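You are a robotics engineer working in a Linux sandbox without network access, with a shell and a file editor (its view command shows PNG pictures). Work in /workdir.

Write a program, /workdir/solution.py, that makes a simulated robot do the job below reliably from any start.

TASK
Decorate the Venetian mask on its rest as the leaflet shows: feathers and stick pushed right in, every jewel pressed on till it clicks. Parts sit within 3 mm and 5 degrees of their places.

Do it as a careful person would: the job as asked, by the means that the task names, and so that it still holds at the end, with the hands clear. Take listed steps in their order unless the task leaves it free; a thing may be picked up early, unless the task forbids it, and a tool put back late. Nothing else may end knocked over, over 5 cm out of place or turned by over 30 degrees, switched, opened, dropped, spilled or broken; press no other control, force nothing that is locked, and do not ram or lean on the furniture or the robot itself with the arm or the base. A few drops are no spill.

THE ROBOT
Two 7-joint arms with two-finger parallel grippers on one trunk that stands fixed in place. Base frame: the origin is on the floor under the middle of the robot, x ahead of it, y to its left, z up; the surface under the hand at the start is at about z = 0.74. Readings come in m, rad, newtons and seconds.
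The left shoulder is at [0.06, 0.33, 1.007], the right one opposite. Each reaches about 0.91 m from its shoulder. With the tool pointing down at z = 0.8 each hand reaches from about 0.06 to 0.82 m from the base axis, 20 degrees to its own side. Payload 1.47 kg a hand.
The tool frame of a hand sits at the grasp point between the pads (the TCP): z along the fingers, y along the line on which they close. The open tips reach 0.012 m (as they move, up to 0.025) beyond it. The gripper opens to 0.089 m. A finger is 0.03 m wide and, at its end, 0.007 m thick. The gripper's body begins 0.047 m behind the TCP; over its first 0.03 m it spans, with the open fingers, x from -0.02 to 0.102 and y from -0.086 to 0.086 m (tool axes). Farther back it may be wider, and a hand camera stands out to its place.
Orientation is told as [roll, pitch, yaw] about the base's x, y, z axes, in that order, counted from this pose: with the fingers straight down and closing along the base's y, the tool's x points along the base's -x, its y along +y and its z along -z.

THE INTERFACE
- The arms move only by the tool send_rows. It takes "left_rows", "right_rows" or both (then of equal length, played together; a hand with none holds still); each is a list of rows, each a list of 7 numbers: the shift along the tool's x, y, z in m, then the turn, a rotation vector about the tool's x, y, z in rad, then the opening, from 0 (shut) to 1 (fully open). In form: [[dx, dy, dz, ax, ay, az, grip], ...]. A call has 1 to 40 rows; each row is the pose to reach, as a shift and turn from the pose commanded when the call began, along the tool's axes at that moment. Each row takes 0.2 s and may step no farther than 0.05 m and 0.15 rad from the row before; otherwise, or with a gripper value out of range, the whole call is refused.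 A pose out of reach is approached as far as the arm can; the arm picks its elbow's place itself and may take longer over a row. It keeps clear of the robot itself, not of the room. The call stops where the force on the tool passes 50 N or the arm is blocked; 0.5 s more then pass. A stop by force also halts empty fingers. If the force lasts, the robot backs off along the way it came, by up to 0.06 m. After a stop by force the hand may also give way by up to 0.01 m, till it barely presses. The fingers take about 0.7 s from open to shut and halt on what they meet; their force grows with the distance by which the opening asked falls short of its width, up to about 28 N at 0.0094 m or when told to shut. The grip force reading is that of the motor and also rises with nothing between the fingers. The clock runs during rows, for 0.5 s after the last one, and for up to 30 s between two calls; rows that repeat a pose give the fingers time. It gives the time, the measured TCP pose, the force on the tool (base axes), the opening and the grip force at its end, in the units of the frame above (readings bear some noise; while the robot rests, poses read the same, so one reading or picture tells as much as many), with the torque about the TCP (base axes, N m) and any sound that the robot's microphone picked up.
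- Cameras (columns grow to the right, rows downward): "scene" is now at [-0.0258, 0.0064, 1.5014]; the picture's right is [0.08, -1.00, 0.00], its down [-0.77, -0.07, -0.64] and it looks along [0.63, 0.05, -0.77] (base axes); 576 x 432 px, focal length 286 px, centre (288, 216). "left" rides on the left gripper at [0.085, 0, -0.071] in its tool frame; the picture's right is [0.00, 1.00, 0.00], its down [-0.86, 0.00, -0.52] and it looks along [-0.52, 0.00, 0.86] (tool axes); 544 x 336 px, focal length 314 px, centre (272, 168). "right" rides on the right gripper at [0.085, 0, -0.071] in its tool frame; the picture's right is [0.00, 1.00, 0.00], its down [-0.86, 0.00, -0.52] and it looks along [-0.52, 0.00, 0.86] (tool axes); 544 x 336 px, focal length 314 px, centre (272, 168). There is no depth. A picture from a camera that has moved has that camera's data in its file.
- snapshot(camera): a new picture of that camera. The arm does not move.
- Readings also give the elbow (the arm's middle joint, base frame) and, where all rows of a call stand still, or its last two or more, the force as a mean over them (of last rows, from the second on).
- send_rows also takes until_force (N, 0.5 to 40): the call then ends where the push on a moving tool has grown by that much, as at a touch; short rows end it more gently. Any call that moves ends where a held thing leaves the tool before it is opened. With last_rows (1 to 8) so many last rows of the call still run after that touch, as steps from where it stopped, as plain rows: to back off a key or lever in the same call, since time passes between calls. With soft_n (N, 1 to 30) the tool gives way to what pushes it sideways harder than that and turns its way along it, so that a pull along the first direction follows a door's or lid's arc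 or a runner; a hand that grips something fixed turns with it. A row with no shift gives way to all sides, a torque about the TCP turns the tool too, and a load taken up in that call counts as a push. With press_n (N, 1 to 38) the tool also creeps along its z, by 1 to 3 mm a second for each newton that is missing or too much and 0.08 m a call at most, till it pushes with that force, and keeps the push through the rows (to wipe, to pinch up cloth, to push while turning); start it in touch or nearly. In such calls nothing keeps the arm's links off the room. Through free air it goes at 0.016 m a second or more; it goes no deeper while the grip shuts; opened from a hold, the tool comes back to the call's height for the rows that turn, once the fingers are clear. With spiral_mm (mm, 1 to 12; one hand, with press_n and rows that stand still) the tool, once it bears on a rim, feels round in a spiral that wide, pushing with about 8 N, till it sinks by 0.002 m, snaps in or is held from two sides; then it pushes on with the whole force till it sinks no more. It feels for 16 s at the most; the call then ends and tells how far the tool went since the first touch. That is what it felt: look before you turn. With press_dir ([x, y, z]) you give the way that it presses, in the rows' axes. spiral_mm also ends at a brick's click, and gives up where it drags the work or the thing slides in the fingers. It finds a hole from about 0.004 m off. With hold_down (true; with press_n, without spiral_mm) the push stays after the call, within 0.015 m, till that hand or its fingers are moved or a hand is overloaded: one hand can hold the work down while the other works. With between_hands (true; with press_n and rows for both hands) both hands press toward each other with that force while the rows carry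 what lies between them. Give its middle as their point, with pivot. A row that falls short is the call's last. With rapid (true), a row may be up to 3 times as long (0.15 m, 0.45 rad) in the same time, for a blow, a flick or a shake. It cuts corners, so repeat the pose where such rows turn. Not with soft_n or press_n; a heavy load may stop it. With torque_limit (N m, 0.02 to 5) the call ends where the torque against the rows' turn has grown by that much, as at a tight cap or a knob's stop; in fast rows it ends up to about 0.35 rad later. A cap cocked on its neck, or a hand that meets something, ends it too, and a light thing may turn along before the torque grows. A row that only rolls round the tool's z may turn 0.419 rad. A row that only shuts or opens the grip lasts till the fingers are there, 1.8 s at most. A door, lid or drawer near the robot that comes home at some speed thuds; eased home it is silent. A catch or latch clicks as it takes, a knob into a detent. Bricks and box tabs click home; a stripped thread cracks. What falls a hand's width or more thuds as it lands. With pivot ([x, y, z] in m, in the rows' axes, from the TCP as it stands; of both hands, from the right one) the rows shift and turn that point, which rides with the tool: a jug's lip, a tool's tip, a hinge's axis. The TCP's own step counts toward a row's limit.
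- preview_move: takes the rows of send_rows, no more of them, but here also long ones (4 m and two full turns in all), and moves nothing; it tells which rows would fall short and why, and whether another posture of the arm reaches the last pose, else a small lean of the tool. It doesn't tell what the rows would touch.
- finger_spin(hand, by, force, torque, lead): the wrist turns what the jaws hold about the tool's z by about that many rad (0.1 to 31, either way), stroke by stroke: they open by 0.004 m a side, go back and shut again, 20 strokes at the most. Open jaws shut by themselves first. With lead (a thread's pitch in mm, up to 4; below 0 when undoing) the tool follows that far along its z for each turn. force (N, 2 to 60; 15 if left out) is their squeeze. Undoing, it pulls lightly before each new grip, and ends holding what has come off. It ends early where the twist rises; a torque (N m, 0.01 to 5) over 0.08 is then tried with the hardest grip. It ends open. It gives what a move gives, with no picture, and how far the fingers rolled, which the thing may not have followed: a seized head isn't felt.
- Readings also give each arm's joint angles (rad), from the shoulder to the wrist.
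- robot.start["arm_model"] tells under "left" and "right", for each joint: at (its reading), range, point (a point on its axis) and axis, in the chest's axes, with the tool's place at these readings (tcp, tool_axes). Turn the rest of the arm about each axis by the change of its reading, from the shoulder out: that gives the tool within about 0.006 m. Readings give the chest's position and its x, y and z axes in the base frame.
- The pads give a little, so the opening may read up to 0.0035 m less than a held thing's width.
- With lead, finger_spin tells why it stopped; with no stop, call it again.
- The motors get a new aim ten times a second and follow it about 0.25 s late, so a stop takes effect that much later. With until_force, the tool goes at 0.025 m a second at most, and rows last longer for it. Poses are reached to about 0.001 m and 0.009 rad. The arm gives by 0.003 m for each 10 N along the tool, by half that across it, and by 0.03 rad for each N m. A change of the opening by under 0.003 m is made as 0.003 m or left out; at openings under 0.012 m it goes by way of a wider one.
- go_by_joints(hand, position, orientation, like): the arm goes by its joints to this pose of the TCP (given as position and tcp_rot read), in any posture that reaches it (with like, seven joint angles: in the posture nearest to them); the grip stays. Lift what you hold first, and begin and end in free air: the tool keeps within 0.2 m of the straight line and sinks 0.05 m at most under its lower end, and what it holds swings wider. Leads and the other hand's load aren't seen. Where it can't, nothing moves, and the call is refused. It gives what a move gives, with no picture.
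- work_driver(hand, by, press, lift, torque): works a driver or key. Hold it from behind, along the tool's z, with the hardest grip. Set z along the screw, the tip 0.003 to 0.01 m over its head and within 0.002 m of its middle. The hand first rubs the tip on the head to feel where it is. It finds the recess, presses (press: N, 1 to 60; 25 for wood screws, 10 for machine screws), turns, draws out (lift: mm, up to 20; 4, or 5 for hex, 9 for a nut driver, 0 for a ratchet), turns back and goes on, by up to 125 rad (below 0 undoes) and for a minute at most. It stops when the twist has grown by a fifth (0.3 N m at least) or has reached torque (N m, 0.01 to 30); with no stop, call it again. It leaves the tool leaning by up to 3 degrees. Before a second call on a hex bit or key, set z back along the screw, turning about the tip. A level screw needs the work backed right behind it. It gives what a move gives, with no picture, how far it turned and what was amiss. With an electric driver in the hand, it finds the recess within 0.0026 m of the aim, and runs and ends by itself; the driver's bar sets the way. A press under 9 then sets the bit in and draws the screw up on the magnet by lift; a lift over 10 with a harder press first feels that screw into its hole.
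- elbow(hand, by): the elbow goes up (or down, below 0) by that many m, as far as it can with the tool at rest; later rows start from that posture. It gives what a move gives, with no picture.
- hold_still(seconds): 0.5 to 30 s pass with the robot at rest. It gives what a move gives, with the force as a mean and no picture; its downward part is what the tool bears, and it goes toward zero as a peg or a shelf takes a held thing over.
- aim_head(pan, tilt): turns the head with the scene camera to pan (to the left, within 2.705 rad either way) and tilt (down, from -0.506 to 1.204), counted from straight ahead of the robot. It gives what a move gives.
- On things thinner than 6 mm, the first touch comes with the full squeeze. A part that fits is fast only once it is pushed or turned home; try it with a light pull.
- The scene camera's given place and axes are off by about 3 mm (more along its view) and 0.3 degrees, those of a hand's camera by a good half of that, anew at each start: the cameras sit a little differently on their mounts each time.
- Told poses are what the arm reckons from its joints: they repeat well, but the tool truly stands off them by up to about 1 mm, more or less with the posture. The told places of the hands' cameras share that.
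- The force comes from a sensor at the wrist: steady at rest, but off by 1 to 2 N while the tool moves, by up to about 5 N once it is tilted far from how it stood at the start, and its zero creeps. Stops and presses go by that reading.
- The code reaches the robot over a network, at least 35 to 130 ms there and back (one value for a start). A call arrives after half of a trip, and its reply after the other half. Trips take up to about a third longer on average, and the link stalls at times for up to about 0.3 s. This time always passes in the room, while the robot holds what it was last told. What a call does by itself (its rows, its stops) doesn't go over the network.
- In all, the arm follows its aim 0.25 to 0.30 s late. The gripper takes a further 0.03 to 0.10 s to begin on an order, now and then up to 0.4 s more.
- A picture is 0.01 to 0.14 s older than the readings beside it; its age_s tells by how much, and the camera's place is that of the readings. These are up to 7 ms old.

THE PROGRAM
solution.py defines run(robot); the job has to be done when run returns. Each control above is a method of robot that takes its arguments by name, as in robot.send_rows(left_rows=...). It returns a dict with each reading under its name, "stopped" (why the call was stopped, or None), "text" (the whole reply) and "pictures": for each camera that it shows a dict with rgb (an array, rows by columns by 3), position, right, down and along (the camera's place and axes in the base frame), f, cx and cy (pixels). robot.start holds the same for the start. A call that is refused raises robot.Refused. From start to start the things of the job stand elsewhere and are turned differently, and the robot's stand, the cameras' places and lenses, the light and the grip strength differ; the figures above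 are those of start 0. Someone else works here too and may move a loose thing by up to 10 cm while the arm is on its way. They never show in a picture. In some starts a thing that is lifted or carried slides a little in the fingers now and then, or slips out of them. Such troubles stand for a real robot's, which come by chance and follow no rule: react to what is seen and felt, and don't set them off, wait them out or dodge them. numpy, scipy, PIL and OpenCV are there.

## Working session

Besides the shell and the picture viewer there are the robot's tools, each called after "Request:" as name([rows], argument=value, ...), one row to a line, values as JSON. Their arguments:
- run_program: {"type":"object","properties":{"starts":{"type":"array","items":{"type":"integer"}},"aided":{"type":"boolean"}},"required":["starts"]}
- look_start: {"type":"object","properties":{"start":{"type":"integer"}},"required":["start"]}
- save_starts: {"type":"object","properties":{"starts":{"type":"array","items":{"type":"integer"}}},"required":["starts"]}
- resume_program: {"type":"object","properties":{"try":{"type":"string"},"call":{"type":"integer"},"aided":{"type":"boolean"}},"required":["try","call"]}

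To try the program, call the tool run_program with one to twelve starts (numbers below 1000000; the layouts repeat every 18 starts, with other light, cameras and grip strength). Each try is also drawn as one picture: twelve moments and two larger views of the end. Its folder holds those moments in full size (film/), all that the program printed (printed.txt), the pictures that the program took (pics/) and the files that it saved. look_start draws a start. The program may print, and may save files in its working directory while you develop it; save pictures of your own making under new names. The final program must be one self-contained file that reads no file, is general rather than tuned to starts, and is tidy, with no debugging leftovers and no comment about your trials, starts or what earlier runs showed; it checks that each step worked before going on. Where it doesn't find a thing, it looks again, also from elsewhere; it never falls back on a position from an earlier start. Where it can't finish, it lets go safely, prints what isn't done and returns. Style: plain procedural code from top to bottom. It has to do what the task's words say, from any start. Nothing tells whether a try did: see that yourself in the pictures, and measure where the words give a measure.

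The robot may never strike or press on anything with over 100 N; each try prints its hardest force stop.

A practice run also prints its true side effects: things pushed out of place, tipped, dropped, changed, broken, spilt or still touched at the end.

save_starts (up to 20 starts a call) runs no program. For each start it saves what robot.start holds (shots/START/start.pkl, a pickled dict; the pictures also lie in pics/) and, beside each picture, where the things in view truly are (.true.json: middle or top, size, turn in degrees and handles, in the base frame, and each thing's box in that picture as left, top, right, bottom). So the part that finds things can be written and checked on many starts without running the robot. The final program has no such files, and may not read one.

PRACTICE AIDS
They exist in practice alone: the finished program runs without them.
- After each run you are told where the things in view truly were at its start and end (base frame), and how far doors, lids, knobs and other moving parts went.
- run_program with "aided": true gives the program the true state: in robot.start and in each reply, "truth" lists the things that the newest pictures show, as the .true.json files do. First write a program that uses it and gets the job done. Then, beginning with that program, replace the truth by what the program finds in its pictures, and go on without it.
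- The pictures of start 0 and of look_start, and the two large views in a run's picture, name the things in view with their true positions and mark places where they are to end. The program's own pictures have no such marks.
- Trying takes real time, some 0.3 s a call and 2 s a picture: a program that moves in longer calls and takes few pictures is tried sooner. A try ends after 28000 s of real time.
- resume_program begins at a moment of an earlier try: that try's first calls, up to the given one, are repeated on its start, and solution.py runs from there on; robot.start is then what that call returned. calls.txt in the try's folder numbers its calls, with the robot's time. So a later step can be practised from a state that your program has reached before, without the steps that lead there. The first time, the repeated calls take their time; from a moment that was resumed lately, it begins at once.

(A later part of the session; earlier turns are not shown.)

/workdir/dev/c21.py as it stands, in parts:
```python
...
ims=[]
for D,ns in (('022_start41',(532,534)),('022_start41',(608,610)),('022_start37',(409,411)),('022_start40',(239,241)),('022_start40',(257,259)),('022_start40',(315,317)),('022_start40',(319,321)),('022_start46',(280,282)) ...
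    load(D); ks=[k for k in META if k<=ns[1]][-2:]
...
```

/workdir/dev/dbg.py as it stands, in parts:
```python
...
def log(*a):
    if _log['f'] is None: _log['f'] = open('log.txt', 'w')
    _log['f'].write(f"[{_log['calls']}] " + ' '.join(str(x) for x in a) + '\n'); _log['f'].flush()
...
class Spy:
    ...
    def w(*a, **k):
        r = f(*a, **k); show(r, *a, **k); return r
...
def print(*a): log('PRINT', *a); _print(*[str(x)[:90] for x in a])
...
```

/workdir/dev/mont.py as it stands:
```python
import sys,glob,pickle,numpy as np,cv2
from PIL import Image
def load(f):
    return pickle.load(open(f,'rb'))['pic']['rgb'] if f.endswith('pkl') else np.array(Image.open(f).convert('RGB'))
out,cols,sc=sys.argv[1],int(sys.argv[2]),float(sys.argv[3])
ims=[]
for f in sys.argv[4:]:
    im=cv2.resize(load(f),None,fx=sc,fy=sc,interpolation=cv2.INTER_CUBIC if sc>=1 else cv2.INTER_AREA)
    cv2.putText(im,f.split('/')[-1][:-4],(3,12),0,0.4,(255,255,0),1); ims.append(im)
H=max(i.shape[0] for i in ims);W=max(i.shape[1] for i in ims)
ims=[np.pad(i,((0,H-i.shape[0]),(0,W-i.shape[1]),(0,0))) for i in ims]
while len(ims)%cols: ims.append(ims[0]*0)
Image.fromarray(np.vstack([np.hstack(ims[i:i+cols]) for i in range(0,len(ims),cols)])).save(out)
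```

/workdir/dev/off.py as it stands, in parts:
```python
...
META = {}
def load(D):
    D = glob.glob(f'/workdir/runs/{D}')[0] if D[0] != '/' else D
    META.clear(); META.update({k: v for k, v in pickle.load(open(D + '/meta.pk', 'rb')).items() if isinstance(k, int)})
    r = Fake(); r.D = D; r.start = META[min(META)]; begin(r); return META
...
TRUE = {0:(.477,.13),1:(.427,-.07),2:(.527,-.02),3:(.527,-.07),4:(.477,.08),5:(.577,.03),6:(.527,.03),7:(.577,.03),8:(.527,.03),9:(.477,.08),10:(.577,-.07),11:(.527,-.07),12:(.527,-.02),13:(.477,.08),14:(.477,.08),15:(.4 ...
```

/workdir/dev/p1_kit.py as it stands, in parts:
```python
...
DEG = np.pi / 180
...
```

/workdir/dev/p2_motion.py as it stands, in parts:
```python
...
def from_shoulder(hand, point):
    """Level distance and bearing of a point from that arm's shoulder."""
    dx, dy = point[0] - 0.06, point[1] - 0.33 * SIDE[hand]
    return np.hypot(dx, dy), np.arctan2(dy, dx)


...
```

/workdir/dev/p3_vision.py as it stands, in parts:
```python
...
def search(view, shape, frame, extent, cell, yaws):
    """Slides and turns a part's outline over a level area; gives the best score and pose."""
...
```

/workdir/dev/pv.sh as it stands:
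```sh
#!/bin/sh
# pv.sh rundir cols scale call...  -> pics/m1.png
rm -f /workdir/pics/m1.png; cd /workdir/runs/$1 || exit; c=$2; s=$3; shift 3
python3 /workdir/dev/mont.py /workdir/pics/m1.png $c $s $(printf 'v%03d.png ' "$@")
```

View /workdir/pics/a.png

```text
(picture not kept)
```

```bash
cd /workdir/dev; cat > c22.py <<'E'
from off import *
for s in (37,40,41,43,46,48,49,50):
    load(f'022_start{s}'); print('==',s)
    last={}
    for k,d in META.items():
        if d['board'] is None: continue
        for t in d['truth']:
            if 'yaw' not in t: continue
            n=t['name']; p=(np.array(t['centre'])-np.r_[TRUE[s%18],.777])*1e3
            if not any(w in n for w in ('jewel','stud','brow')): continue
            L=last.setdefault(n,[])
            if all(norm(p-q)>12 for q in L):
                L.append(p)
                if 'brow' in n and s!=48: continue
                if s in (37,48) or (p[2]<-25): print('  ',k,n,p.round(0),t['yaw'],t['tilt'])
E
python3 c22.py; grep -n "right brow" ../runs/022_start48/log.txt | grep -v search | awk '$7>0.5 || /PRINT|SIGHT|STEP/' | cut -c1-170| head -60; grep "left the tool" ../runs/022_start48/log.txt | cut -c1-120
```

```text
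== 37
   6 red jewel [-114.   62.  -19.] -90.0 0
   6 white pearl stud [-146.  -42.  -19.] -178.0 0
   6 green jewel [-114.  107.  -20.] -90.0 0
   10 blue jewel [-114.  152.  -20.] -90.0 0
   10 blue jewel [-218.  179.  -31.] 66.0 0
   10 blue jewel [-159.  197.  -20.] -90.0 0
   12 green jewel [-212.   91.  -31.] 153.0 0
   12 blue jewel [-114.  197.  -20.] -90.0 0
   28 teal jewel [-125.  235.  -20.] 163.0 0
   364 white pearl stud [47. -1. 37.] -179.0 0
   384 red jewel [18.  0. 38.] -90.0 0
   384 white pearl stud [47.  0. 16.] -178.0 0
   411 teal jewel [-197.  303.  -31.] -43.0 0
   413 red jewel [19.  1. 16.] -90.0 0
   415 green jewel [-61.  90. -20.] -65.0 0
== 40
   8 white pearl stud [-202. -111.  -30.] 51.0 0
   12 green jewel [-201.  116.  -31.] 145.0 128
   239 teal jewel [-195.  242.  -30.] 91.0 90
== 41
   10 blue jewel [-216.  200.  -31.] 101.0 0
   12 blue jewel [-208.  147.  -31.] -32.0 0
   404 teal jewel [-212.  255.  -31.] -79.0 128
== 43
   6 white pearl stud [-202.  -47.  -30.] 1.0 0
   6 blue jewel [-202.  156.  -31.] 21.0 128
== 46
   12 white pearl stud [-209.  281.  -30.] 100.0 0
== 48
   6 left yellow brow [-33. 335. -16.] -90.0 0
   6 right yellow brow [ -49. -335.  -16.] -90.0 0
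   6 red jewel [-136.   23.  -19.] 121.0 0
   6 white pearl stud [-177. -171.  -19.] -32.0 0
   10 green jewel [-136.  110.  -20.] -14.0 0
   10 blue jewel [-114.  152.  -20.] -90.0 0
   10 blue jewel [-120.  184.  -20.] -57.0 0
   10 blue jewel [-160.  181.  -20.] -52.0 0
   12 green jewel [-217.   91.  -31.] 167.0 0
   12 blue jewel [-204.  136.  -31.] -177.0 0
   120 teal jewel [-112.  286.  -20.] 124.0 0
   148 left yellow brow [ 4. 65. 22.] -89.0 1
   154 left yellow brow [ 3. 67.  2.] -90.0 0
   154 teal jewel [-166.  283.  -20.] -148.0 0
   166 right yellow brow [ -40. -305.  -15.] -88.0 18
== 49
   10 blue jewel [-208.  195.  -31.] 0.0 128
== 50
   10 teal jewel [-222.  217.  -31.] -176.0 0
   12 white pearl stud [-218.  131.  -31.] -27.0 117
138:[154] STEP right brow t 282.2 cpu 4
150:[164] PRINT right brow: stopped in row 3 (right hand): the held thing left the tool; the commanded pose is now the measured one
183:[191] PRINT right brow: it was not found
236:[219] PRINT right brow: it was not found
289:[247] PRINT right brow: it was not found
326:[260] PRINT right brow: stopped in row 2 (right hand): the held thing left the tool; the commanded pose is now the measured one
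[164]     mv r  (-5.3 -280.6 58.0) F (-0.1 -0.9 -0.6) w 28.3 stopped in row 3 (right hand): the held thing left the tool
[164] PRINT right brow: stopped in row 3 (right hand): the held thing left the tool; the commanded pose is now the measu
[260]     mv r  (-9.7 -340.7 8.2) F (-0.1 -0.7 0.0) w 28.9 stopped in row 2 (right hand): the held thing left the tool; 
[260] PRINT right brow: stopped in row 2 (right hand): the held thing left the tool; the commanded pose is now the measu
```

```bash
cd /workdir/dev; sed -n '138,185p;300,330p' ../runs/022_start48/log.txt | cut -c1-130; ls ../runs/022_start48/v1[6-9]*.png ../runs/022_start48/v2[4-6]*.png | xargs -n1 basename | tr '\n' ' '; ./pv.sh 022_start48 3 1 166 168 170 252 254 256
```

```text
[154] STEP right brow t 282.2 cpu 4
[154]   search right brow 0.10 (2.3 374.9 -13.0 0.0 0.0 -40.0)
[154]   fit right brow 1 0.00 (2.3 374.9 -13.0 0.0 0.0 -40.0)
[154]   search right brow 0.83 (-48.7 -267.5 -13.0 0.0 0.0 -0.0)
[154]   fit right brow 1 0.79 (-50.2 -268.2 -13.1 -0.1 0.1 -0.3)
[157]   search right brow 0.67 (-50.2 -268.2 -13.0 0.0 0.0 -0.3)
[157]   fit right brow 1 0.94 (-52.3 -268.6 -14.0 -0.0 -0.2 -0.0)
[159]   fit right brow 2 0.95 (-52.1 -268.4 -13.6 0.1 -0.1 -0.1)
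[159]   fit right brow 1 0.96 (-52.1 -268.4 -13.6 0.1 -0.1 -0.1)
[161]     mv r 2.5 (-23.3 -373.3 5.5) F (-0.3 -0.7 -0.6) w 43.6 
[162]   take right (-23.9 -373.3 5.7 0.0 0.0 -89.6) off (-0.1 0.2 0.5) w 34.0 34.1 18.6
[164]     mv r  (-5.3 -280.6 58.0) F (-0.1 -0.9 -0.6) w 28.3 stopped in row 3 (right hand): the held thing left the tool; the comm
[164] PRINT right brow: stopped in row 3 (right hand): the held thing left the tool; the commanded pose is now the measured one
[164]   search right brow 0.10 (2.3 374.9 -13.0 0.0 0.0 -40.0)
[164]   fit right brow 1 0.00 (2.3 374.9 -13.0 0.0 0.0 -40.0)
[164]   search right brow 0.12 (-57.0 -265.5 -13.0 0.0 0.0 5.0)
[164]   fit right brow 1 0.00 (-57.0 -265.5 -13.0 0.0 0.0 5.0)
[164]   search right brow 0.09 (-51.0 -268.5 -13.0 0.0 0.0 -5.0)
[164]   fit right brow 1 0.00 (-51.0 -268.5 -13.0 0.0 0.0 -5.0)
[166]   search right brow 0.82 (-39.1 -238.3 -13.0 0.0 0.0 -0.0)
[166]   fit right brow 1 0.64 (-40.7 -238.0 -13.4 -0.1 0.0 -0.2)
[168]   search right brow 0.86 (-40.3 -235.7 -13.0 0.0 0.0 -0.0)
[168]   fit right brow 1 0.67 (-40.7 -236.6 -13.0 -0.1 0.1 -0.7)
[170]   search right brow 0.80 (-40.1 -243.1 -13.0 0.0 0.0 -0.0)
[170]   fit right brow 1 0.72 (-41.5 -239.7 -11.9 -0.0 0.1 0.1)
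[172]   search right brow 0.51 (33.5 113.1 -13.0 0.0 0.0 -40.0)
[172]   fit right brow 1 0.21 (32.3 113.6 -13.1 0.0 -0.0 -37.9)
[174]   search right brow 0.55 (-42.8 -242.4 -13.0 0.0 0.0 -0.0)
[174]   fit right brow 1 0.58 (-45.3 -238.9 -14.5 -0.0 0.1 1.3)
[176]   search right brow 0.17 (-52.1 -233.3 -13.0 0.0 0.0 -5.0)
[176]   fit right brow 1 0.42 (-47.8 -235.1 -15.4 -0.0 -0.0 -3.2)
[178]   search right brow 0.14 (-55.3 -225.5 -13.0 0.0 0.0 20.0)
[178]   fit right brow 1 0.23 (-56.1 -225.4 -12.9 -0.0 -0.0 19.5)
[181]   search right brow 0.48 (32.7 122.3 -13.0 0.0 0.0 -30.0)
[181]   fit right brow 1 0.21 (31.1 123.5 -12.6 -0.0 -0.0 -28.3)
[183]   search right brow 0.09 (-348.0 2.0 -13.0 0.0 0.0 70.0)
[183]   fit right brow 1 0.00 (-348.0 2.0 -13.0 0.0 0.0 70.0)
[185]   search right brow 0.46 (27.0 115.5 -13.0 0.0 0.0 -30.0)
[185]   fit right brow 1 0.31 (22.6 117.4 -13.0 0.0 0.0 -26.7)
[187]   search right brow 0.09 (-348.8 152.1 -13.0 0.0 0.0 70.0)
[187]   fit right brow 1 0.00 (-348.8 152.1 -13.0 0.0 0.0 70.0)
[189]   search right brow 0.09 (-198.1 171.9 -13.0 0.0 0.0 125.0)
[189]   fit right brow 1 0.15 (-197.7 171.7 -13.2 -0.0 -0.0 125.2)
[191]   search right brow 0.08 (-341.0 713.0 -13.0 0.0 0.0 5.0)
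[191]   fit right brow 1 0.00 (-341.0 713.0 -13.0 0.0 0.0 5.0)
[191] PRINT right brow: it was not found
[191]   search right brow 0.08 (-341.0 713.0 -13.0 0.0 0.0 5.0)
[191]   fit right brow 1 0.00 (-341.0 713.0 -13.0 0.0 0.0 5.0)
[247]   search right brow 0.51 (31.9 112.6 -13.0 0.0 0.0 -40.0)
[247]   fit right brow 1 0.21 (31.3 112.0 -13.5 0.0 -0.0 -38.6)
[247]   search right brow 0.09 (-343.8 5.2 -13.0 0.0 0.0 65.0)
[247]   fit right brow 1 0.00 (-343.8 5.2 -13.0 0.0 0.0 65.0)
[247]   search right brow 0.82 (-39.9 -238.3 -13.0 0.0 0.0 -0.0)
[247]   fit right brow 1 0.64 (-41.5 -238.1 -13.4 -0.1 0.1 -0.0)
[247]   search right brow 0.85 (-40.1 -235.7 -13.0 0.0 0.0 -0.0)
[247]   fit right brow 1 0.64 (-40.6 -237.2 -13.0 -0.0 0.1 -0.8)
[247]   search right brow 0.80 (-40.0 -241.7 -13.0 0.0 0.0 -0.0)
[247]   fit right brow 1 0.73 (-41.6 -240.2 -12.5 -0.1 0.1 0.2)
[247]   search right brow 0.13 (-52.4 -226.2 -13.0 0.0 0.0 20.0)
[247]   fit right brow 1 0.42 (-51.3 -226.7 -12.7 0.0 -0.0 19.3)
[247]   search right brow 0.17 (-51.2 -234.2 -13.0 0.0 0.0 -5.0)
[247]   fit right brow 1 0.43 (-46.8 -235.5 -15.1 -0.0 -0.0 -3.8)
[247]   search right brow 0.55 (-42.6 -241.2 -13.0 0.0 0.0 -0.0)
[247]   fit right brow 1 0.63 (-45.0 -238.3 -14.3 -0.0 0.0 1.3)
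[250]   search right brow 0.52 (-44.1 -241.0 -13.0 0.0 0.0 -0.0)
[250]   fit right brow 1 0.63 (-45.2 -238.5 -14.6 -0.0 0.0 1.2)
[252]   search right brow 0.17 (-41.1 -244.5 -13.0 0.0 0.0 -10.0)
[252]   fit right brow 1 0.84 (-41.6 -240.8 -13.8 -0.0 0.0 -5.8)
[254]   search right brow 0.71 (-40.9 -238.5 -13.7 0.0 0.0 0.2)
[254]   fit right brow 1 0.70 (-40.6 -237.7 -13.9 0.0 0.5 -1.1)
[256]   fit right brow 2 0.93 (-44.6 -239.1 -24.4 -8.2 10.7 -0.1)
[256]   fit right brow 1 0.92 (-44.5 -239.1 -24.5 -8.2 10.7 -0.2)
[258]     mv r 2.5 (-10.6 -341.1 4.2) F (-0.3 -0.6 0.0) w 43.9 T
[260]     mv r  (-9.7 -340.7 8.2) F (-0.1 -0.7 0.0) w 28.9 stopped in row 2 (right hand): the held thing left the tool; the comman
[260] PRINT right brow: stopped in row 2 (right hand): the held thing left the tool; the commanded pose is now the measured one
[263]       truth purple feather (100.7 78.4 -14.6) -55.0 3
[263]       truth orange feather (124.7 -0.6 -14.6) -90.0 3
[263]       truth teal feather (100.7 -78.6 -14.6) -124.0 3
[263]       truth gold stick (-105.3 -135.6 -15.6) 122.0 3
v166.png v168.png v170.png v172.png v174.png v176.png v178.png v181.png v183.png v185.png v187.png v189.png v191.png v194.png v196.png v198.png v241.png v243.png v245.png v247.png v250.png v252.png v254.png v256.png v263.png 
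```

View /workdir/pics/m1.png

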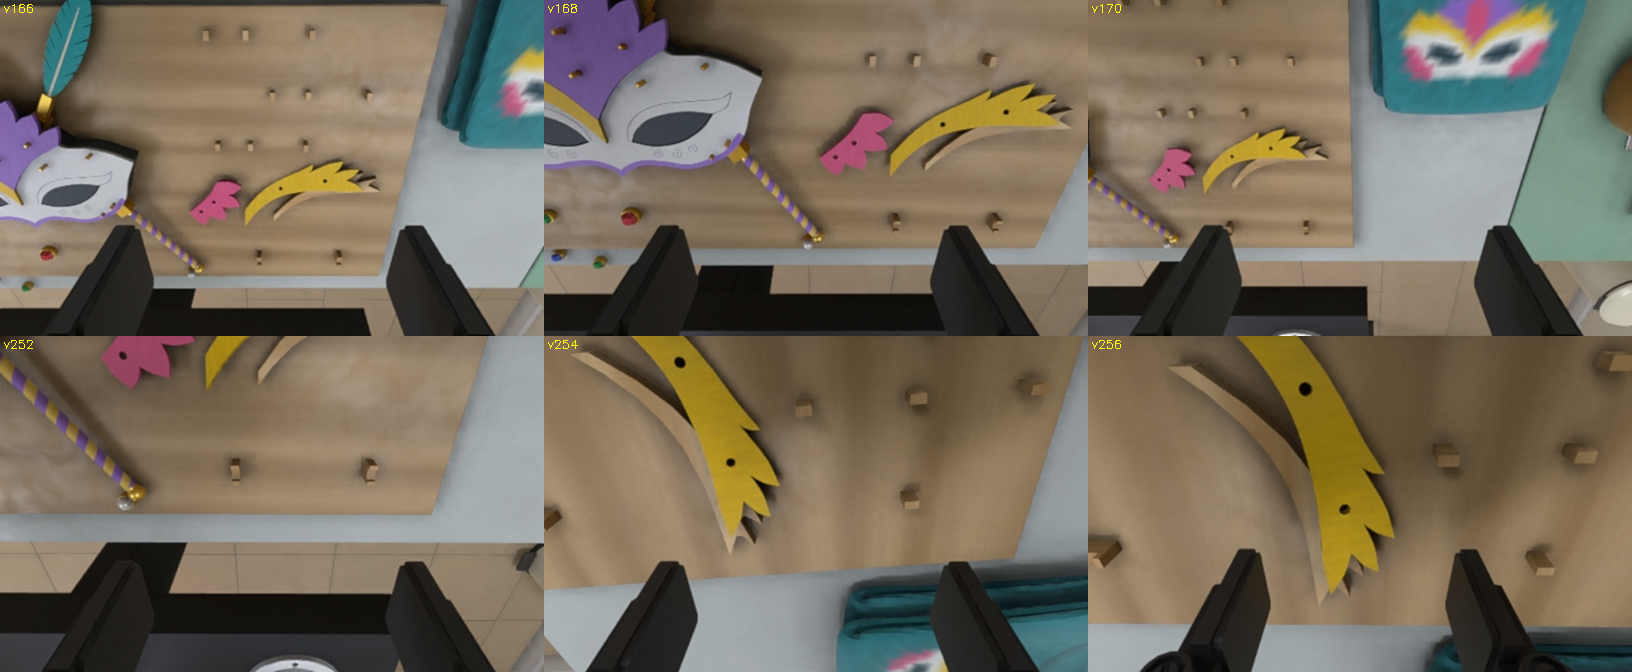

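```bash
cd /workdir/dev
cat > st.py <<'E'
import sys,re,glob
for f in sorted(glob.glob(f'/workdir/runs/{sys.argv[1]}_*/log.txt')):
    out=[];cur=None
    for l in open(f):
        m=re.search(r'STEP (.*) t ([\d.]+)',l)
        if m: cur=[''.join(w[0] for w in m[1].split()),0,'']; out.append(cur); t=m[2]
        if re.search(r'mv . [23] \(',l): cur[1]+=1
        if ' 39 (' in l: cur[2]+='p'
        if 'PRINT' in l: cur[2]+='!'
        if 'CAL' in l: cur[2]+=' '+l.split('(')[1].split()[2]
    print(f.split('/')[3][9:],' '.join(f'{a}{b}{c}' for a,b,c in out),'t',t)
E
python3 st.py 022; grep -h STIFF ../runs/022_*/log.txt | cut -d' ' -f3- | sort -k2,2n -s| awk '{printf "%s | ", $0; if (NR%4==0) print ""}'; for s in 37; do awk '/STEP purple/{f=1} /STEP orange/{f=0} f' ../runs/022_start$s/log.txt | grep -v "search\|truth card"| cut -c1-110; done
```

```text
37 ftm0 777.2 776.9 s1 pf9! of1!! tf1 c1 lb1 rb1 lf1 rf1 p1 um1 lm1p rc0!!!!! t 709.0
40 ftm0 777.8 777.1 s1 pf1 of1 tf1 c1 lb1 rb1 lf2 rf1 p1 um0!!!!! t 441.7
41 ftm0 777.5 777.3! 777.0 777.8 s4 pf2 of2!! tf4 c2 lb1 rb1 lf1! rf1 p1 um1p lm1 rc1 lc1p rob1 rib1 lib1! lob0!!!!! t 1085.8
43 ftm0 777.0 777.2 s1 pf1 of0!!!!! t 159.7
46 ftm0 777.2 776.8 s1 pf1 of1! tf1 c1 lb1 rb1 lf1 rf1 p4 um0!!!!! t 501.4
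48 ftm0 777.2 777.6 s1 pf1 of1 tf1 c1 lb1 rb0!!!!! t 282.2
49 ftm0 776.9 776.9 s1 pf1 of1!! tf1 c1 lb1 rb1 lf1 rf1 p1 um1! lm1p rc1 lc1p rob1 rib1 lib1 lob0!!!!! t 855.3
50 ftm0 776.8 777.1 s1 pf1 of1 tf1 c1 lb1 rb1 lf1 rf1 p1 um0!!!!! t 418.2
right 0.429 0 (-7.7 -3.5 21.2) | right 0.429 0.35 (-0.2 -2.4 18.3) | left 0.463 0 (-9.4 -0.1 19.5) | left 0.463 0.35 (-2.4 -0.3 15.7) | 
left 0.466 0 (-9.9 0.5 20.4) | left 0.466 0.35 (-1.8 0.3 16.8) | left 0.467 0 (-9.9 0.2 20.1) | left 0.467 0.35 (-2.5 -0.1 16.7) | 
left 0.528 0 (-9.1 2.1 19.6) | left 0.528 0.35 (-2.5 2.1 17.1) | right 0.543 0 (-8.2 0.2 17.2) | right 0.543 0.35 (-1.3 -0.9 14.1) | 
right 0.56 0 (-8.4 -0.9 17.1) | right 0.56 0.35 (-1.0 -0.5 13.6) | left 0.564 0 (-9.1 2.1 17.6) | left 0.564 0.35 (-2.2 0.9 14.6) | 
right 0.569 0 (-9.0 -1.8 17.8) | right 0.569 0.35 (-2.7 -1.7 15.3) | right 0.569 0 (-7.5 -2.6 16.6) | right 0.569 0.35 (-1.1 -2.4 14.2) | 
right 0.57 0 (-8.9 -2.3 17.0) | right 0.57 0.35 (-2.9 -1.9 14.7) | left 0.576 0 (-8.6 -1.4 17.0) | left 0.576 0.35 (0.2 -0.9 13.4) | 
left 0.577 0 (-8.6 2.2 16.9) | left 0.577 0.35 (-0.0 1.0 13.2) | left 0.578 0 (-6.8 2.1 16.2) | left 0.578 0.35 (-1.6 1.9 14.0) | 
right 0.609 0 (-7.4 -2.3 15.6) | right 0.609 0.35 (-0.5 -1.0 13.4) | right 0.61 0 (-7.1 -1.1 15.2) | right 0.611 0 (-6.7 -1.9 14.8) | 
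right 0.611 0.35 (-0.3 -1.0 12.2) | left 0.632 0 (-8.4 1.4 14.9) | left 0.632 0.35 (0.7 1.1 11.5) | [62] STEP purple feather t 118.8 cpu 2
[62]   fit purple feather 1 0.40 (-77.7 -268.2 -13.0 0.0 0.0 -48.7)
[64]   fit purple feather 1 0.94 (130.7 -206.3 -7.1 -0.0 -0.0 -90.0)
[66]   fit purple feather 1 0.64 (130.4 -201.6 -7.8 -0.0 -0.2 -89.7)
[68]   fit purple feather 2 0.79 (129.7 -204.3 -11.2 0.0 -0.5 -89.9)
[68]   fit purple feather 1 0.96 (129.7 -206.3 -12.0 -0.0 -0.0 -90.0)
[70]     mv r 2.5 (129.3 -241.8 12.4) F (-0.6 0.2 -0.8) w 18.4 
[71]   take right (129.4 -241.7 12.4 0.0 -15.1 -90.1) off (-0.3 0.1 -0.3) w 8.0 8.0 21.8
[75]   fit purple feather 1 0.82 (60.6 52.8 4.0 -0.8 -7.2 33.5)
[75]   fit work 1 0.85 (1.8 1.0 0.0 -0.0 -0.0 0.2)
[75]   SIGHT purple feather (-0.0 -0.0 -0.2 -0.0 -0.3 0.0)
[75]       truth purple feather (120.0 92.6 13.1) -57.0 7
[77]     mv r 3 (86.2 69.7 19.1) F (0.0 0.2 0.1) w 8.0 T
[79]   fit purple feather 1 0.82 (61.8 53.7 4.6 -0.8 -7.3 33.6)
[79]   fit work 1 0.86 (0.8 -0.6 0.0 0.0 -0.0 0.1)
[79]   SIGHT purple feather (-0.0 -0.0 -0.1 -0.0 -0.2 0.0)
[79]       truth purple feather (121.0 93.6 13.1) -57.0 7
[81]     mv r 3 (85.7 69.2 22.0) F (-0.4 -0.1 0.3) w 8.0 T
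[83]   fit purple feather 1 0.79 (61.3 51.7 4.8 -0.6 -6.9 33.3)
[83]   fit work 1 0.86 (1.0 -0.6 0.0 0.0 -0.0 0.1)
[83]   SIGHT purple feather (-0.0 -0.0 -0.2 -0.0 -0.3 0.0)
[83]       truth purple feather (121.0 91.6 13.1) -57.0 6
[85]     mv r 3 (86.4 68.7 22.3) F (0.0 -1.0 -0.5) w 8.0 T
[87]   fit purple feather 1 0.82 (61.4 51.5 3.7 -0.7 -7.2 33.4)
[87]   fit work 1 0.86 (0.7 -0.9 0.0 0.0 -0.0 0.2)
[87]   SIGHT purple feather (-0.0 -0.0 -0.2 -0.0 -0.3 0.0)
[87]       truth purple feather (121.0 90.6 12.1) -57.0 7
[89]     mv r 3 (86.0 68.7 15.3) F (0.4 0.0 0.6) w 8.0 
[91]   fit purple feather 1 0.88 (62.4 52.4 4.7 -0.7 -7.3 33.9)
[91]   fit work 1 0.89 (0.5 -0.6 0.0 0.0 -0.0 0.1)
[91]   SIGHT purple feather (-0.0 -0.0 -0.2 -0.0 -0.3 0.0)
[91]       truth purple feather (121.0 91.6 14.1) -56.0 7
[93]     mv r 3 (85.4 69.1 17.5) F (1.4 1.0 0.3) w 8.0 T
[95]   fit purple feather 1 0.85 (60.6 50.8 4.0 -0.6 -7.1 33.4)
[95]   fit work 1 0.86 (0.7 -0.7 0.0 0.0 -0.0 0.1)
[95]   SIGHT purple feather (0.0 0.0 -0.3 0.0 -0.4 -0.0)
[95]       truth purple feather (120.0 90.6 12.1) -57.0 6
[97]     mv r 3 (87.2 67.2 16.2) F (-0.2 0.1 0.3) w 8.0 
[99]   fit purple feather 1 0.88 (61.5 51.9 3.9 -0.7 -7.6 33.5)
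[99]   fit work 1 0.88 (0.8 -0.7 0.0 0.0 -0.0 0.0)
[99]   SIGHT purple feather (0.0 0.0 -0.3 0.0 -0.4 -0.0)
[99]       truth purple feather (121.0 91.6 13.1) -57.0 7
[101]     mv r 3 (86.1 68.2 20.3) F (0.3 0.7 0.5) w 8.0 T
[103]   fit purple feather 1 0.82 (62.3 50.6 3.6 -0.7 -7.4 33.4)
[103]   fit work 1 0.87 (0.5 -0.7 0.0 0.0 -0.0 0.1)
[103]   SIGHT purple feather (0.0 -0.0 -0.2 0.0 -0.4 -0.0)
[103]       truth purple feather (122.0 89.6 12.1) -57.0 7
[105]     mv r 3 (86.0 68.1 13.4) F (0.0 0.0 0.1) w 8.0 T
[106] PRINT purple feather: it does not go into its socket
[110]     mv r 2.5 (129.7 -241.2 12.2) F (-0.5 -0.4 -0.6) w 8.0 T
[112]   fit purple feather 1 0.00 (130.7 -208.6 -13.0 0.0 0.0 -90.0)
[112]   fit purple feather 1 0.40 (-77.7 -268.2 -13.0 0.0 0.0 -48.7)
[114]   fit purple feather 1 0.20 (-39.4 -291.2 -13.3 0.0 0.1 147.3)
[117]   fit purple feather 1 0.17 (-14.4 347.1 -14.1 0.0 -0.0 -20.1)
[119]   fit purple feather 1 0.20 (-22.2 374.3 -12.5 -0.0 -0.0 -33.9)
[122]   fit purple feather 1 0.93 (130.2 -205.4 -7.2 -0.0 -0.0 -89.7)
[124]   fit purple feather 1 0.63 (130.8 -200.8 -7.7 -0.0 -0.1 -89.7)
[126]   fit purple feather 2 0.80 (129.4 -205.7 -13.0 -0.0 -0.7 -89.7)
[126]   fit purple feather 1 0.94 (129.4 -206.2 -12.0 0.0 -0.0 -89.7)
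[128]     mv r 2.5 (129.3 -241.6 13.0) F (-0.5 -0.1 -0.3) w 18.4 
[129]   take right (129.4 -241.4 12.9 -0.2 -14.9 -89.6) off (-0.1 0.3 0.2) w 8.0 8.0 21.9
[133]   fit purple feather 1 0.83 (61.6 50.2 3.4 0.2 -7.5 33.7)
[133]   fit work 1 0.89 (-0.2 -1.0 0.0 0.0 -0.0 0.0)
[133]   SIGHT purple feather (-0.2 -0.0 -0.7 -0.0 -0.3 0.0)
[133]       truth purple feather (121.0 89.6 13.1) -56.0 7
[135]     mv r 3 (70.0 56.1 14.1) F (0.5 0.2 -0.4) w 8.0 T
[136]     mv r 6 (70.1 55.8 14.7) F (-0.2 0.2 -0.1) w 8.0 T
[140]   fit purple feather 1 0.81 (40.3 36.0 -11.9 0.1 1.2 34.1)
[140]   fit work 1 0.95 (-0.4 -1.4 0.0 0.0 -0.0 -0.1)
[140]   CHECK purple feather (1.4 0.7 0.0 0.1 -0.8 0.4)
[140]       truth purple feather (100.0 76.6 -12.9) -56.0 2
```

```bash
cd /workdir/dev; cat > c23.py <<'E'
from off import *
st=pickle.load(open('/workdir/shots/0/start.pkl','rb')); print([j['range'] for j in st['arm_model']['right']['joints']] if 'joints' in st['arm_model']['right'] else st['arm_model']['right'])
for s in (37,40,41,43,46,48,49,50):
    load(f'022_start{s}')
    for k,d in META.items():
        if d['name']=='purple feather' and d['where']=='sight' and k not in (83,87,91,95,99):
            m=[t for t in d['truth'] if 'card mask' in t['name']][0]
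            print(s,k,np.array(d['right_joint angles']),np.array(d['right_elbow']),np.array(d['right_tcp_rot'])/DEG,round(from_shoulder('right',d['right_position'])[1]/DEG), (m['centre']-d['board'][:3,3])*1e3)
E
python3 c23.py
```

```text
{'at': [0.41277, 0.03595, 0.2056, 1.77657, -0.00785, 1.32959, -2.52043], 'range': [[-3.05433, 3.05433], [-2.02458, 2.05949], [-3.05433, 3.05433], [-0.05236, 3.15905], [-3.05433, 3.05433], [-1.65806, 3.10669], [-3.05433, 3.05433]], 'point': [[0.06, -0.33, 0.0], [0.06, -0.33, 0.0], [0.0697, -0.3258, 0.2928], [0.1124, -0.2953, 0.291], [0.3985, -0.0918, 0.2844], [0.3985, -0.0918, 0.2844], [0.4604, -0.0477, 0.1875]], 'axis': [[0.0, 0.0, 1.0], [-0.4011, 0.916, 0.0], [0.033, 0.0144, 0.9994], [-0.5795, 0.8149, 0.0074], [0.7903, 0.5642, -0.2387], [-0.5811, 0.8138, -0.0003], [0.0004, -0.0001, -1.0]], 'slides': [False, False, False, False, False, False, False], 'tcp': [0.4604, -0.0477, 0.0377], 'tool_axes': [[-1.0, 0.0011, -0.0004], [0.0011, 1.0, -0.0001], [0.0004, -0.0001, -1.0]]}
37 75 [-2.41 -0.37  3.04  2.22 -0.02  0.17 -3.06] [ 0.18 -0.23  1.26] [ -0.8  -22.    33.52] 36 [ 1.01  0.6  -2.92]
37 79 [-2.41 -0.37  3.04  2.22 -0.01  0.17 -3.06] [ 0.18 -0.23  1.26] [ -0.8  -22.12  33.58] 36 [ 0.01 -0.4  -2.92]
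37 103 [-2.42 -0.37  3.05  2.23 -0.01  0.16 -3.07] [ 0.18 -0.23  1.26] [ -0.69 -22.12  33.4 ] 36 [ 0.01 -1.4  -2.92]Traceback (most recent call last):
  File "/workdir/dev/c23.py", line 7, in <module>
    m=[t for t in d['truth'] if 'card mask' in t['name']][0]
      ~~~~~~~~~~~~~~~~~~~~~~~~~~~~~~~~~~~~~~~~~~~~~~~~~~~^^^
IndexError: list index out of range
```

```bash
cd /workdir/dev; cat > c23.py <<'E'
from off import *
for s in (37,40,41,43,46,48,49,50):
    load(f'022_start{s}')
    for k,d in META.items():
        if d['name']=='purple feather' and d['where']=='sight' and not (s==37 and 78<k<105):
            print(s,k,np.array(d['right_joint angles']),np.array(d['right_elbow']),np.array(d['right_tcp_rot'])/DEG,round(from_shoulder('right',d['right_position'])[1]/DEG))
load('022_start37')
for k,d in META.items():
    if k<70 or 130<k<150: print(k,d['where'][:8],d['cam'][0],np.array(d[d['cam'].replace('scene','right')+'_joint angles']))
lo=np.array([-3.054,-2.02,-3.054,-.05,-3.054,-1.658,-3.054]);hi=np.array([3.054,2.06,3.054,3.16,3.054,3.1,3.054])
import collections
for s in (37,40,41,43,46,48,49,50):
    load(f'022_start{s}'); c=collections.Counter()
    for k,d in META.items():
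        if d['cam']=='scene': continue
        q=np.array(d[d['cam']+'_joint angles']); 
        for j in np.where((q<lo+.1)|(q>hi-.1))[0]: c[d['cam'][0],int(j+1),d['where'][:8]]+=1
    print(s,dict(c))
E
python3 c23.py
```

```text
37 75 [-2.41 -0.37  3.04  2.22 -0.02  0.17 -3.06] [ 0.18 -0.23  1.26] [ -0.8  -22.    33.52] 36
37 133 [-0.51  0.86  1.2   2.1  -1.42  0.7  -2.18] [ 0.29 -0.4   1.18] [  0.   -22.17  33.75] 36
40 75 [ 0.02  1.13  1.11  1.5  -1.38  0.92 -2.26] [ 0.33 -0.28  1.11] [  0.   -22.12  34.09] 44
41 127 [-0.02  1.25  1.14  1.26 -1.34  0.96 -2.54] [ 0.35 -0.29  1.08] [ -0.23 -22.23  34.09] 36
41 131 [-0.01  1.25  1.13  1.23 -1.32  0.96 -2.56] [ 0.34 -0.28  1.08] [  0.   -21.72  34.09] 36
43 75 [ 0.17  1.01  0.67  1.29 -0.85  0.69 -2.67] [ 0.32 -0.25  1.13] [ -0.11 -22.46  33.98] 35
46 75 [-0.07  0.86  0.69  1.6  -0.82  0.56 -2.76] [ 0.31 -0.31  1.17] [  0.11 -21.89  34.09] 29
48 75 [ 0.05  0.78  0.63  1.69 -0.83  0.51 -2.6 ] [ 0.29 -0.29  1.19] [  0.11 -22.4   33.8 ] 34
49 75 [ 0.03  1.09  1.06  1.51 -1.33  0.88 -2.27] [ 0.33 -0.28  1.12] [  0.11 -22.29  34.09] 44
50 77 [-0.06  1.3   1.33  1.51 -1.59  1.1  -2.24] [ 0.35 -0.3   1.07] [ -0.17 -22.12  33.98] 44
4 find_mas s [-0.39 -0.41 -0.41  2.36 -0.17  1.17 -1.92]
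6 calibrat l [ 0.46  0.37  0.42  1.88 -0.18  0.93  2.18]
8 calibrat l [ 0.51  0.37  0.36  1.87 -0.15  0.92  2.51]
10 calibrat l [ 0.4   0.53  0.58  1.7  -0.33  1.01  1.1 ]
12 calibrat l [ 0.21  0.3   0.6   2.01 -0.21  0.89  0.93]
14 calibrat l [ 0.09  0.5   0.85  1.86 -0.44  0.99 -0.44]
17 calibrat l [-0.02  0.7   0.99  1.81 -0.69  1.02 -1.54]
26 calibrat r [-0.51  0.16  1.15  2.25 -0.19  0.83  1.98]
28 calibrat r [-0.45  0.13  1.08  2.26 -0.16  0.83  2.31]
30 calibrat r [-0.5   0.43  1.28  2.14 -0.52  0.94  1.07]
32 calibrat r [-1.05  0.35  1.62  2.34 -0.46  0.87  0.89]
34 calibrat r [-0.79  0.71  1.55  2.21 -0.82  1.09 -0.35]
36 calibrat r [-0.71  0.98  1.51  2.15 -1.07  1.21 -1.47]
45 overview r [-2.33  1.1   2.36  2.8  -0.7   1.35  0.56]
47 look_at_ r [-2.05  1.26  1.96  2.79 -1.11  1.41 -0.81]
49 look_at_ r [-2.75  0.7   2.46  3.05 -0.62  0.78 -1.25]
56 sight r [-2.23  0.27  2.62  2.85 -0.26  0.55  0.08]
62 check_pa r [-2.15  0.32  2.58  2.74 -0.27  0.69  0.1 ]
64 overview r [-2.35  0.09  2.35  2.08 -0.07  1.13  0.04]
66 look_at_ r [-2.41 -0.49  2.46  1.87  0.05  0.91 -1.5 ]
68 look_at_ r [-2.32 -0.43  2.42  2.09  0.02  0.76 -1.45]
133 sight r [-0.51  0.86  1.2   2.1  -1.42  0.7  -2.18]
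140 check_pa r [-0.56  0.83  1.31  2.1  -1.19  0.86 -2.33]
142 overview r [-1.81  0.23  1.87  2.07 -0.24  1.15  0.17]
144 overview r [-1.98  0.4   1.79  1.96 -0.41  1.29 -0.05]
146 look_at_ r [-1.1   0.6   1.25  2.06 -0.94  1.15 -0.93]
148 overview r [-1.93  0.49  2.27  2.42 -0.42  1.1   0.6 ]
37 {('r', 3, 'sight'): 8, ('r', 7, 'sight'): 8}
40 {('l', 4, 'look_at_'): 7, ('l', 1, 'look_at_'): 1}
41 {}
43 {}
46 {}
48 {}
49 {('l', 4, 'look_at_'): 2}
50 {('l', 4, 'look_at_'): 1, ('l', 5, 'look_at_'): 1}
```

```bash
cd /workdir/dev
cat > c24.py <<'E'
from off import *
load('022_start41'); d=META[333]; print([(t['name'],(t['centre']-d['board'][:3,3])*1e3,t['yaw'],t['tilt']) for t in d['truth'] if 'left pink' in t['name']])
E
python3 c24.py;  awk '/STEP petal/{f=1} /STEP upper/{f=0} f' ../runs/022_start46/log.txt | grep -v "search"| tail -32| cut -c1-110; grep -H SIGHT ../runs/022_*/log.txt | grep -v "feather\|stick" | sed 's/.*start//; s/.log.txt//; s/SIGHT//' | awk '{printf "%-62s", $0; if (NR%2==0) print ""}'; ./pv.sh 022_start41 2 1.3 333 352 415 505
```

```text
[('left pink frill', array([-38.92, 100.2 ,  18.18]), -90.0, 5)]
[251]   fit petal 2 0.97 (60.5 198.2 -14.4 -0.1 0.1 0.1)
[251]   fit petal 1 0.97 (60.4 198.2 -14.4 -0.1 0.1 0.1)
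[253]     mv l 2.5 (88.8 197.8 4.2) F (0.2 -0.4 0.1) w 56.0 
[254]   take left (88.4 197.7 4.5 -0.1 0.1 179.8) off (-0.3 -0.6 1.2) w 46.2 45.9 16.2
[258]   fit petal 1 0.77 (0.9 -1.2 23.7 -0.1 -0.2 0.1)
[258]   fit work 1 0.79 (-0.1 0.2 0.0 -0.0 0.0 0.3)
[258]   SIGHT petal (0.4 -0.1 -0.1 0.0 -0.3 -0.0)
[258]       truth pink petal (29.2 -1.4 22.2) -90.0 0
[258]       truth card mask (0.2 -0.4 -2.8) -90.0 0
[260]     mv l 2 (27.6 -0.4 34.7) F (-0.1 -0.2 -0.3) w 45.9 T
[262]   fit petal 1 0.69 (0.5 0.6 24.9 -0.2 -0.2 0.1)
[262]   fit work 1 0.79 (0.0 0.1 0.0 -0.0 -0.0 0.2)
[262]   SIGHT petal (0.4 -0.1 -0.1 -0.1 -0.2 -0.0)
[262]       truth pink petal (29.2 0.6 24.2) -90.0 0
[262]       truth card mask (0.2 -0.4 -2.8) -90.0 0
[264]     mv l 2 (27.6 -0.3 35.0) F (0.2 -0.4 -0.2) w 45.9 T
[266]   fit petal 1 0.64 (0.2 -0.3 24.8 0.2 -0.1 0.1)
[266]   fit work 1 0.79 (0.2 -0.2 0.0 -0.0 -0.0 0.2)
[266]   SIGHT petal (0.4 -0.1 -0.1 -0.1 -0.2 -0.0)
[266]       truth pink petal (28.2 -0.4 23.2) -90.0 0
[266]       truth card mask (1.2 -0.4 -2.8) -90.0 0
[268]     mv l 2 (29.5 0.1 36.3) F (0.3 -0.5 0.4) w 45.9 T
[270]   fit petal 1 0.71 (1.4 0.1 24.2 -0.2 -0.1 0.1)
[270]   fit work 1 0.79 (0.2 -0.2 0.0 -0.0 -0.0 0.2)
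[270]   SIGHT petal (0.4 -0.1 -0.2 -0.1 -0.4 0.0)
[270]       truth pink petal (30.2 -0.4 23.2) -90.0 0
[270]       truth card mask (1.2 -0.4 -2.8) -90.0 0
[272]     mv l 2 (26.9 -0.1 27.8) F (0.0 -0.1 0.6) w 45.9 T
[276]   fit petal 1 0.90 (-0.3 -0.5 8.5 0.2 0.1 0.5)
[276]   fit work 1 0.80 (0.0 -0.3 0.0 -0.0 -0.0 0.2)
[276]   CHECK petal (-0.4 0.0 0.5 0.2 0.1 0.4)
[276]       truth pink petal (27.2 -0.4 6.2) -90.0 0
37:[252]    crown (-0.1 0.1 -0.2 -0.1 -0.2 0.1)               37:[269]    left brow (1.7 -1.1 -0.3 0.2 0.2 0.9)             
37:[287]    right brow (0.4 -0.4 -0.2 -0.1 0.1 0.1)           37:[305]    left frill (1.4 1.1 0.3 0.0 -0.3 0.7)             
37:[323]    right frill (2.3 -1.7 0.1 0.0 -0.1 -1.2)          37:[341]    petal (-0.1 -0.0 -0.1 -0.1 -0.2 0.0)              
40:[134]    crown (-0.5 0.3 0.7 -0.0 0.4 -0.1)                40:[151]    left brow (0.9 -0.2 -0.3 0.2 -0.3 0.2)            
40:[169]    right brow (0.6 0.3 -0.2 -0.2 -0.0 -0.4)          40:[187]    left frill (3.5 2.6 0.7 -0.2 -0.4 1.9)            
40:[191]    left frill (3.5 2.6 0.8 -0.2 -0.4 1.9)            40:[209]    right frill (1.6 -1.4 0.8 0.3 -0.3 -0.8)          
40:[229]    petal (0.2 0.1 -0.2 0.1 -0.4 -0.1)                41:[276]    crown (-0.3 -0.3 -0.0 -0.0 -0.2 0.1)              
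41:[280]    crown (-0.3 -0.2 0.1 -0.1 -0.1 0.0)               41:[297]    left brow (2.3 -1.5 -1.3 1.0 0.6 1.1)             
41:[315]    right brow (0.9 0.4 -0.2 -0.1 -0.1 -0.7)          41:[352]    left frill (0.9 0.8 0.0 0.0 -0.0 0.6)             
41:[370]    right frill (2.4 -1.9 0.4 0.1 -0.1 -1.7)          41:[392]    petal (-0.3 0.1 0.0 0.2 -0.1 -0.1)                
46:[169]    crown (-0.6 0.3 0.1 -0.1 0.1 -0.1)                46:[186]    left brow (1.5 -0.7 -0.1 0.0 0.0 0.8)             
46:[204]    right brow (1.7 0.5 -0.2 -0.1 -0.0 -0.6)          46:[222]    left frill (1.5 1.1 0.4 -0.1 -0.2 0.8)            
46:[240]    right frill (2.5 -2.0 0.7 0.3 -0.2 -1.6)          46:[258]    petal (0.4 -0.1 -0.1 0.0 -0.3 -0.0)               
46:[262]    petal (0.4 -0.1 -0.1 -0.1 -0.2 -0.0)              46:[266]    petal (0.4 -0.1 -0.1 -0.1 -0.2 -0.0)              
46:[270]    petal (0.4 -0.1 -0.2 -0.1 -0.4 0.0)               48:[131]    crown (-0.3 0.2 -0.2 -0.1 0.1 -0.0)               
48:[148]    left brow (2.2 -0.8 -0.1 0.0 0.1 1.0)             49:[202]    crown (-0.5 -0.2 -0.4 -0.0 -0.2 0.2)              
49:[219]    left brow (1.9 -0.7 -0.4 0.2 0.4 1.0)             49:[237]    right brow (1.8 1.2 -1.9 -1.5 0.4 -0.8)           
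49:[255]    left frill (0.9 0.8 0.8 -0.4 -0.1 0.7)            49:[273]    right frill (0.4 -0.4 1.2 0.5 -0.5 -0.4)          
49:[291]    petal (0.1 0.1 -0.1 0.1 -0.3 -0.1)                50:[132]    crown (-0.2 -0.5 0.1 -0.2 0.0 0.4)                
50:[149]    left brow (0.7 -0.4 0.1 -0.1 0.1 0.2)             50:[167]    right brow (0.4 0.3 -0.1 0.0 0.2 -0.2)            
50:[185]    left frill (3.5 2.3 0.5 -0.1 -0.3 1.8)            50:[203]    right frill (2.8 -1.9 0.6 0.2 -0.3 -1.7)          
50:[221]    petal (-0.2 0.1 -0.1 0.2 -0.2 0.0)                
```

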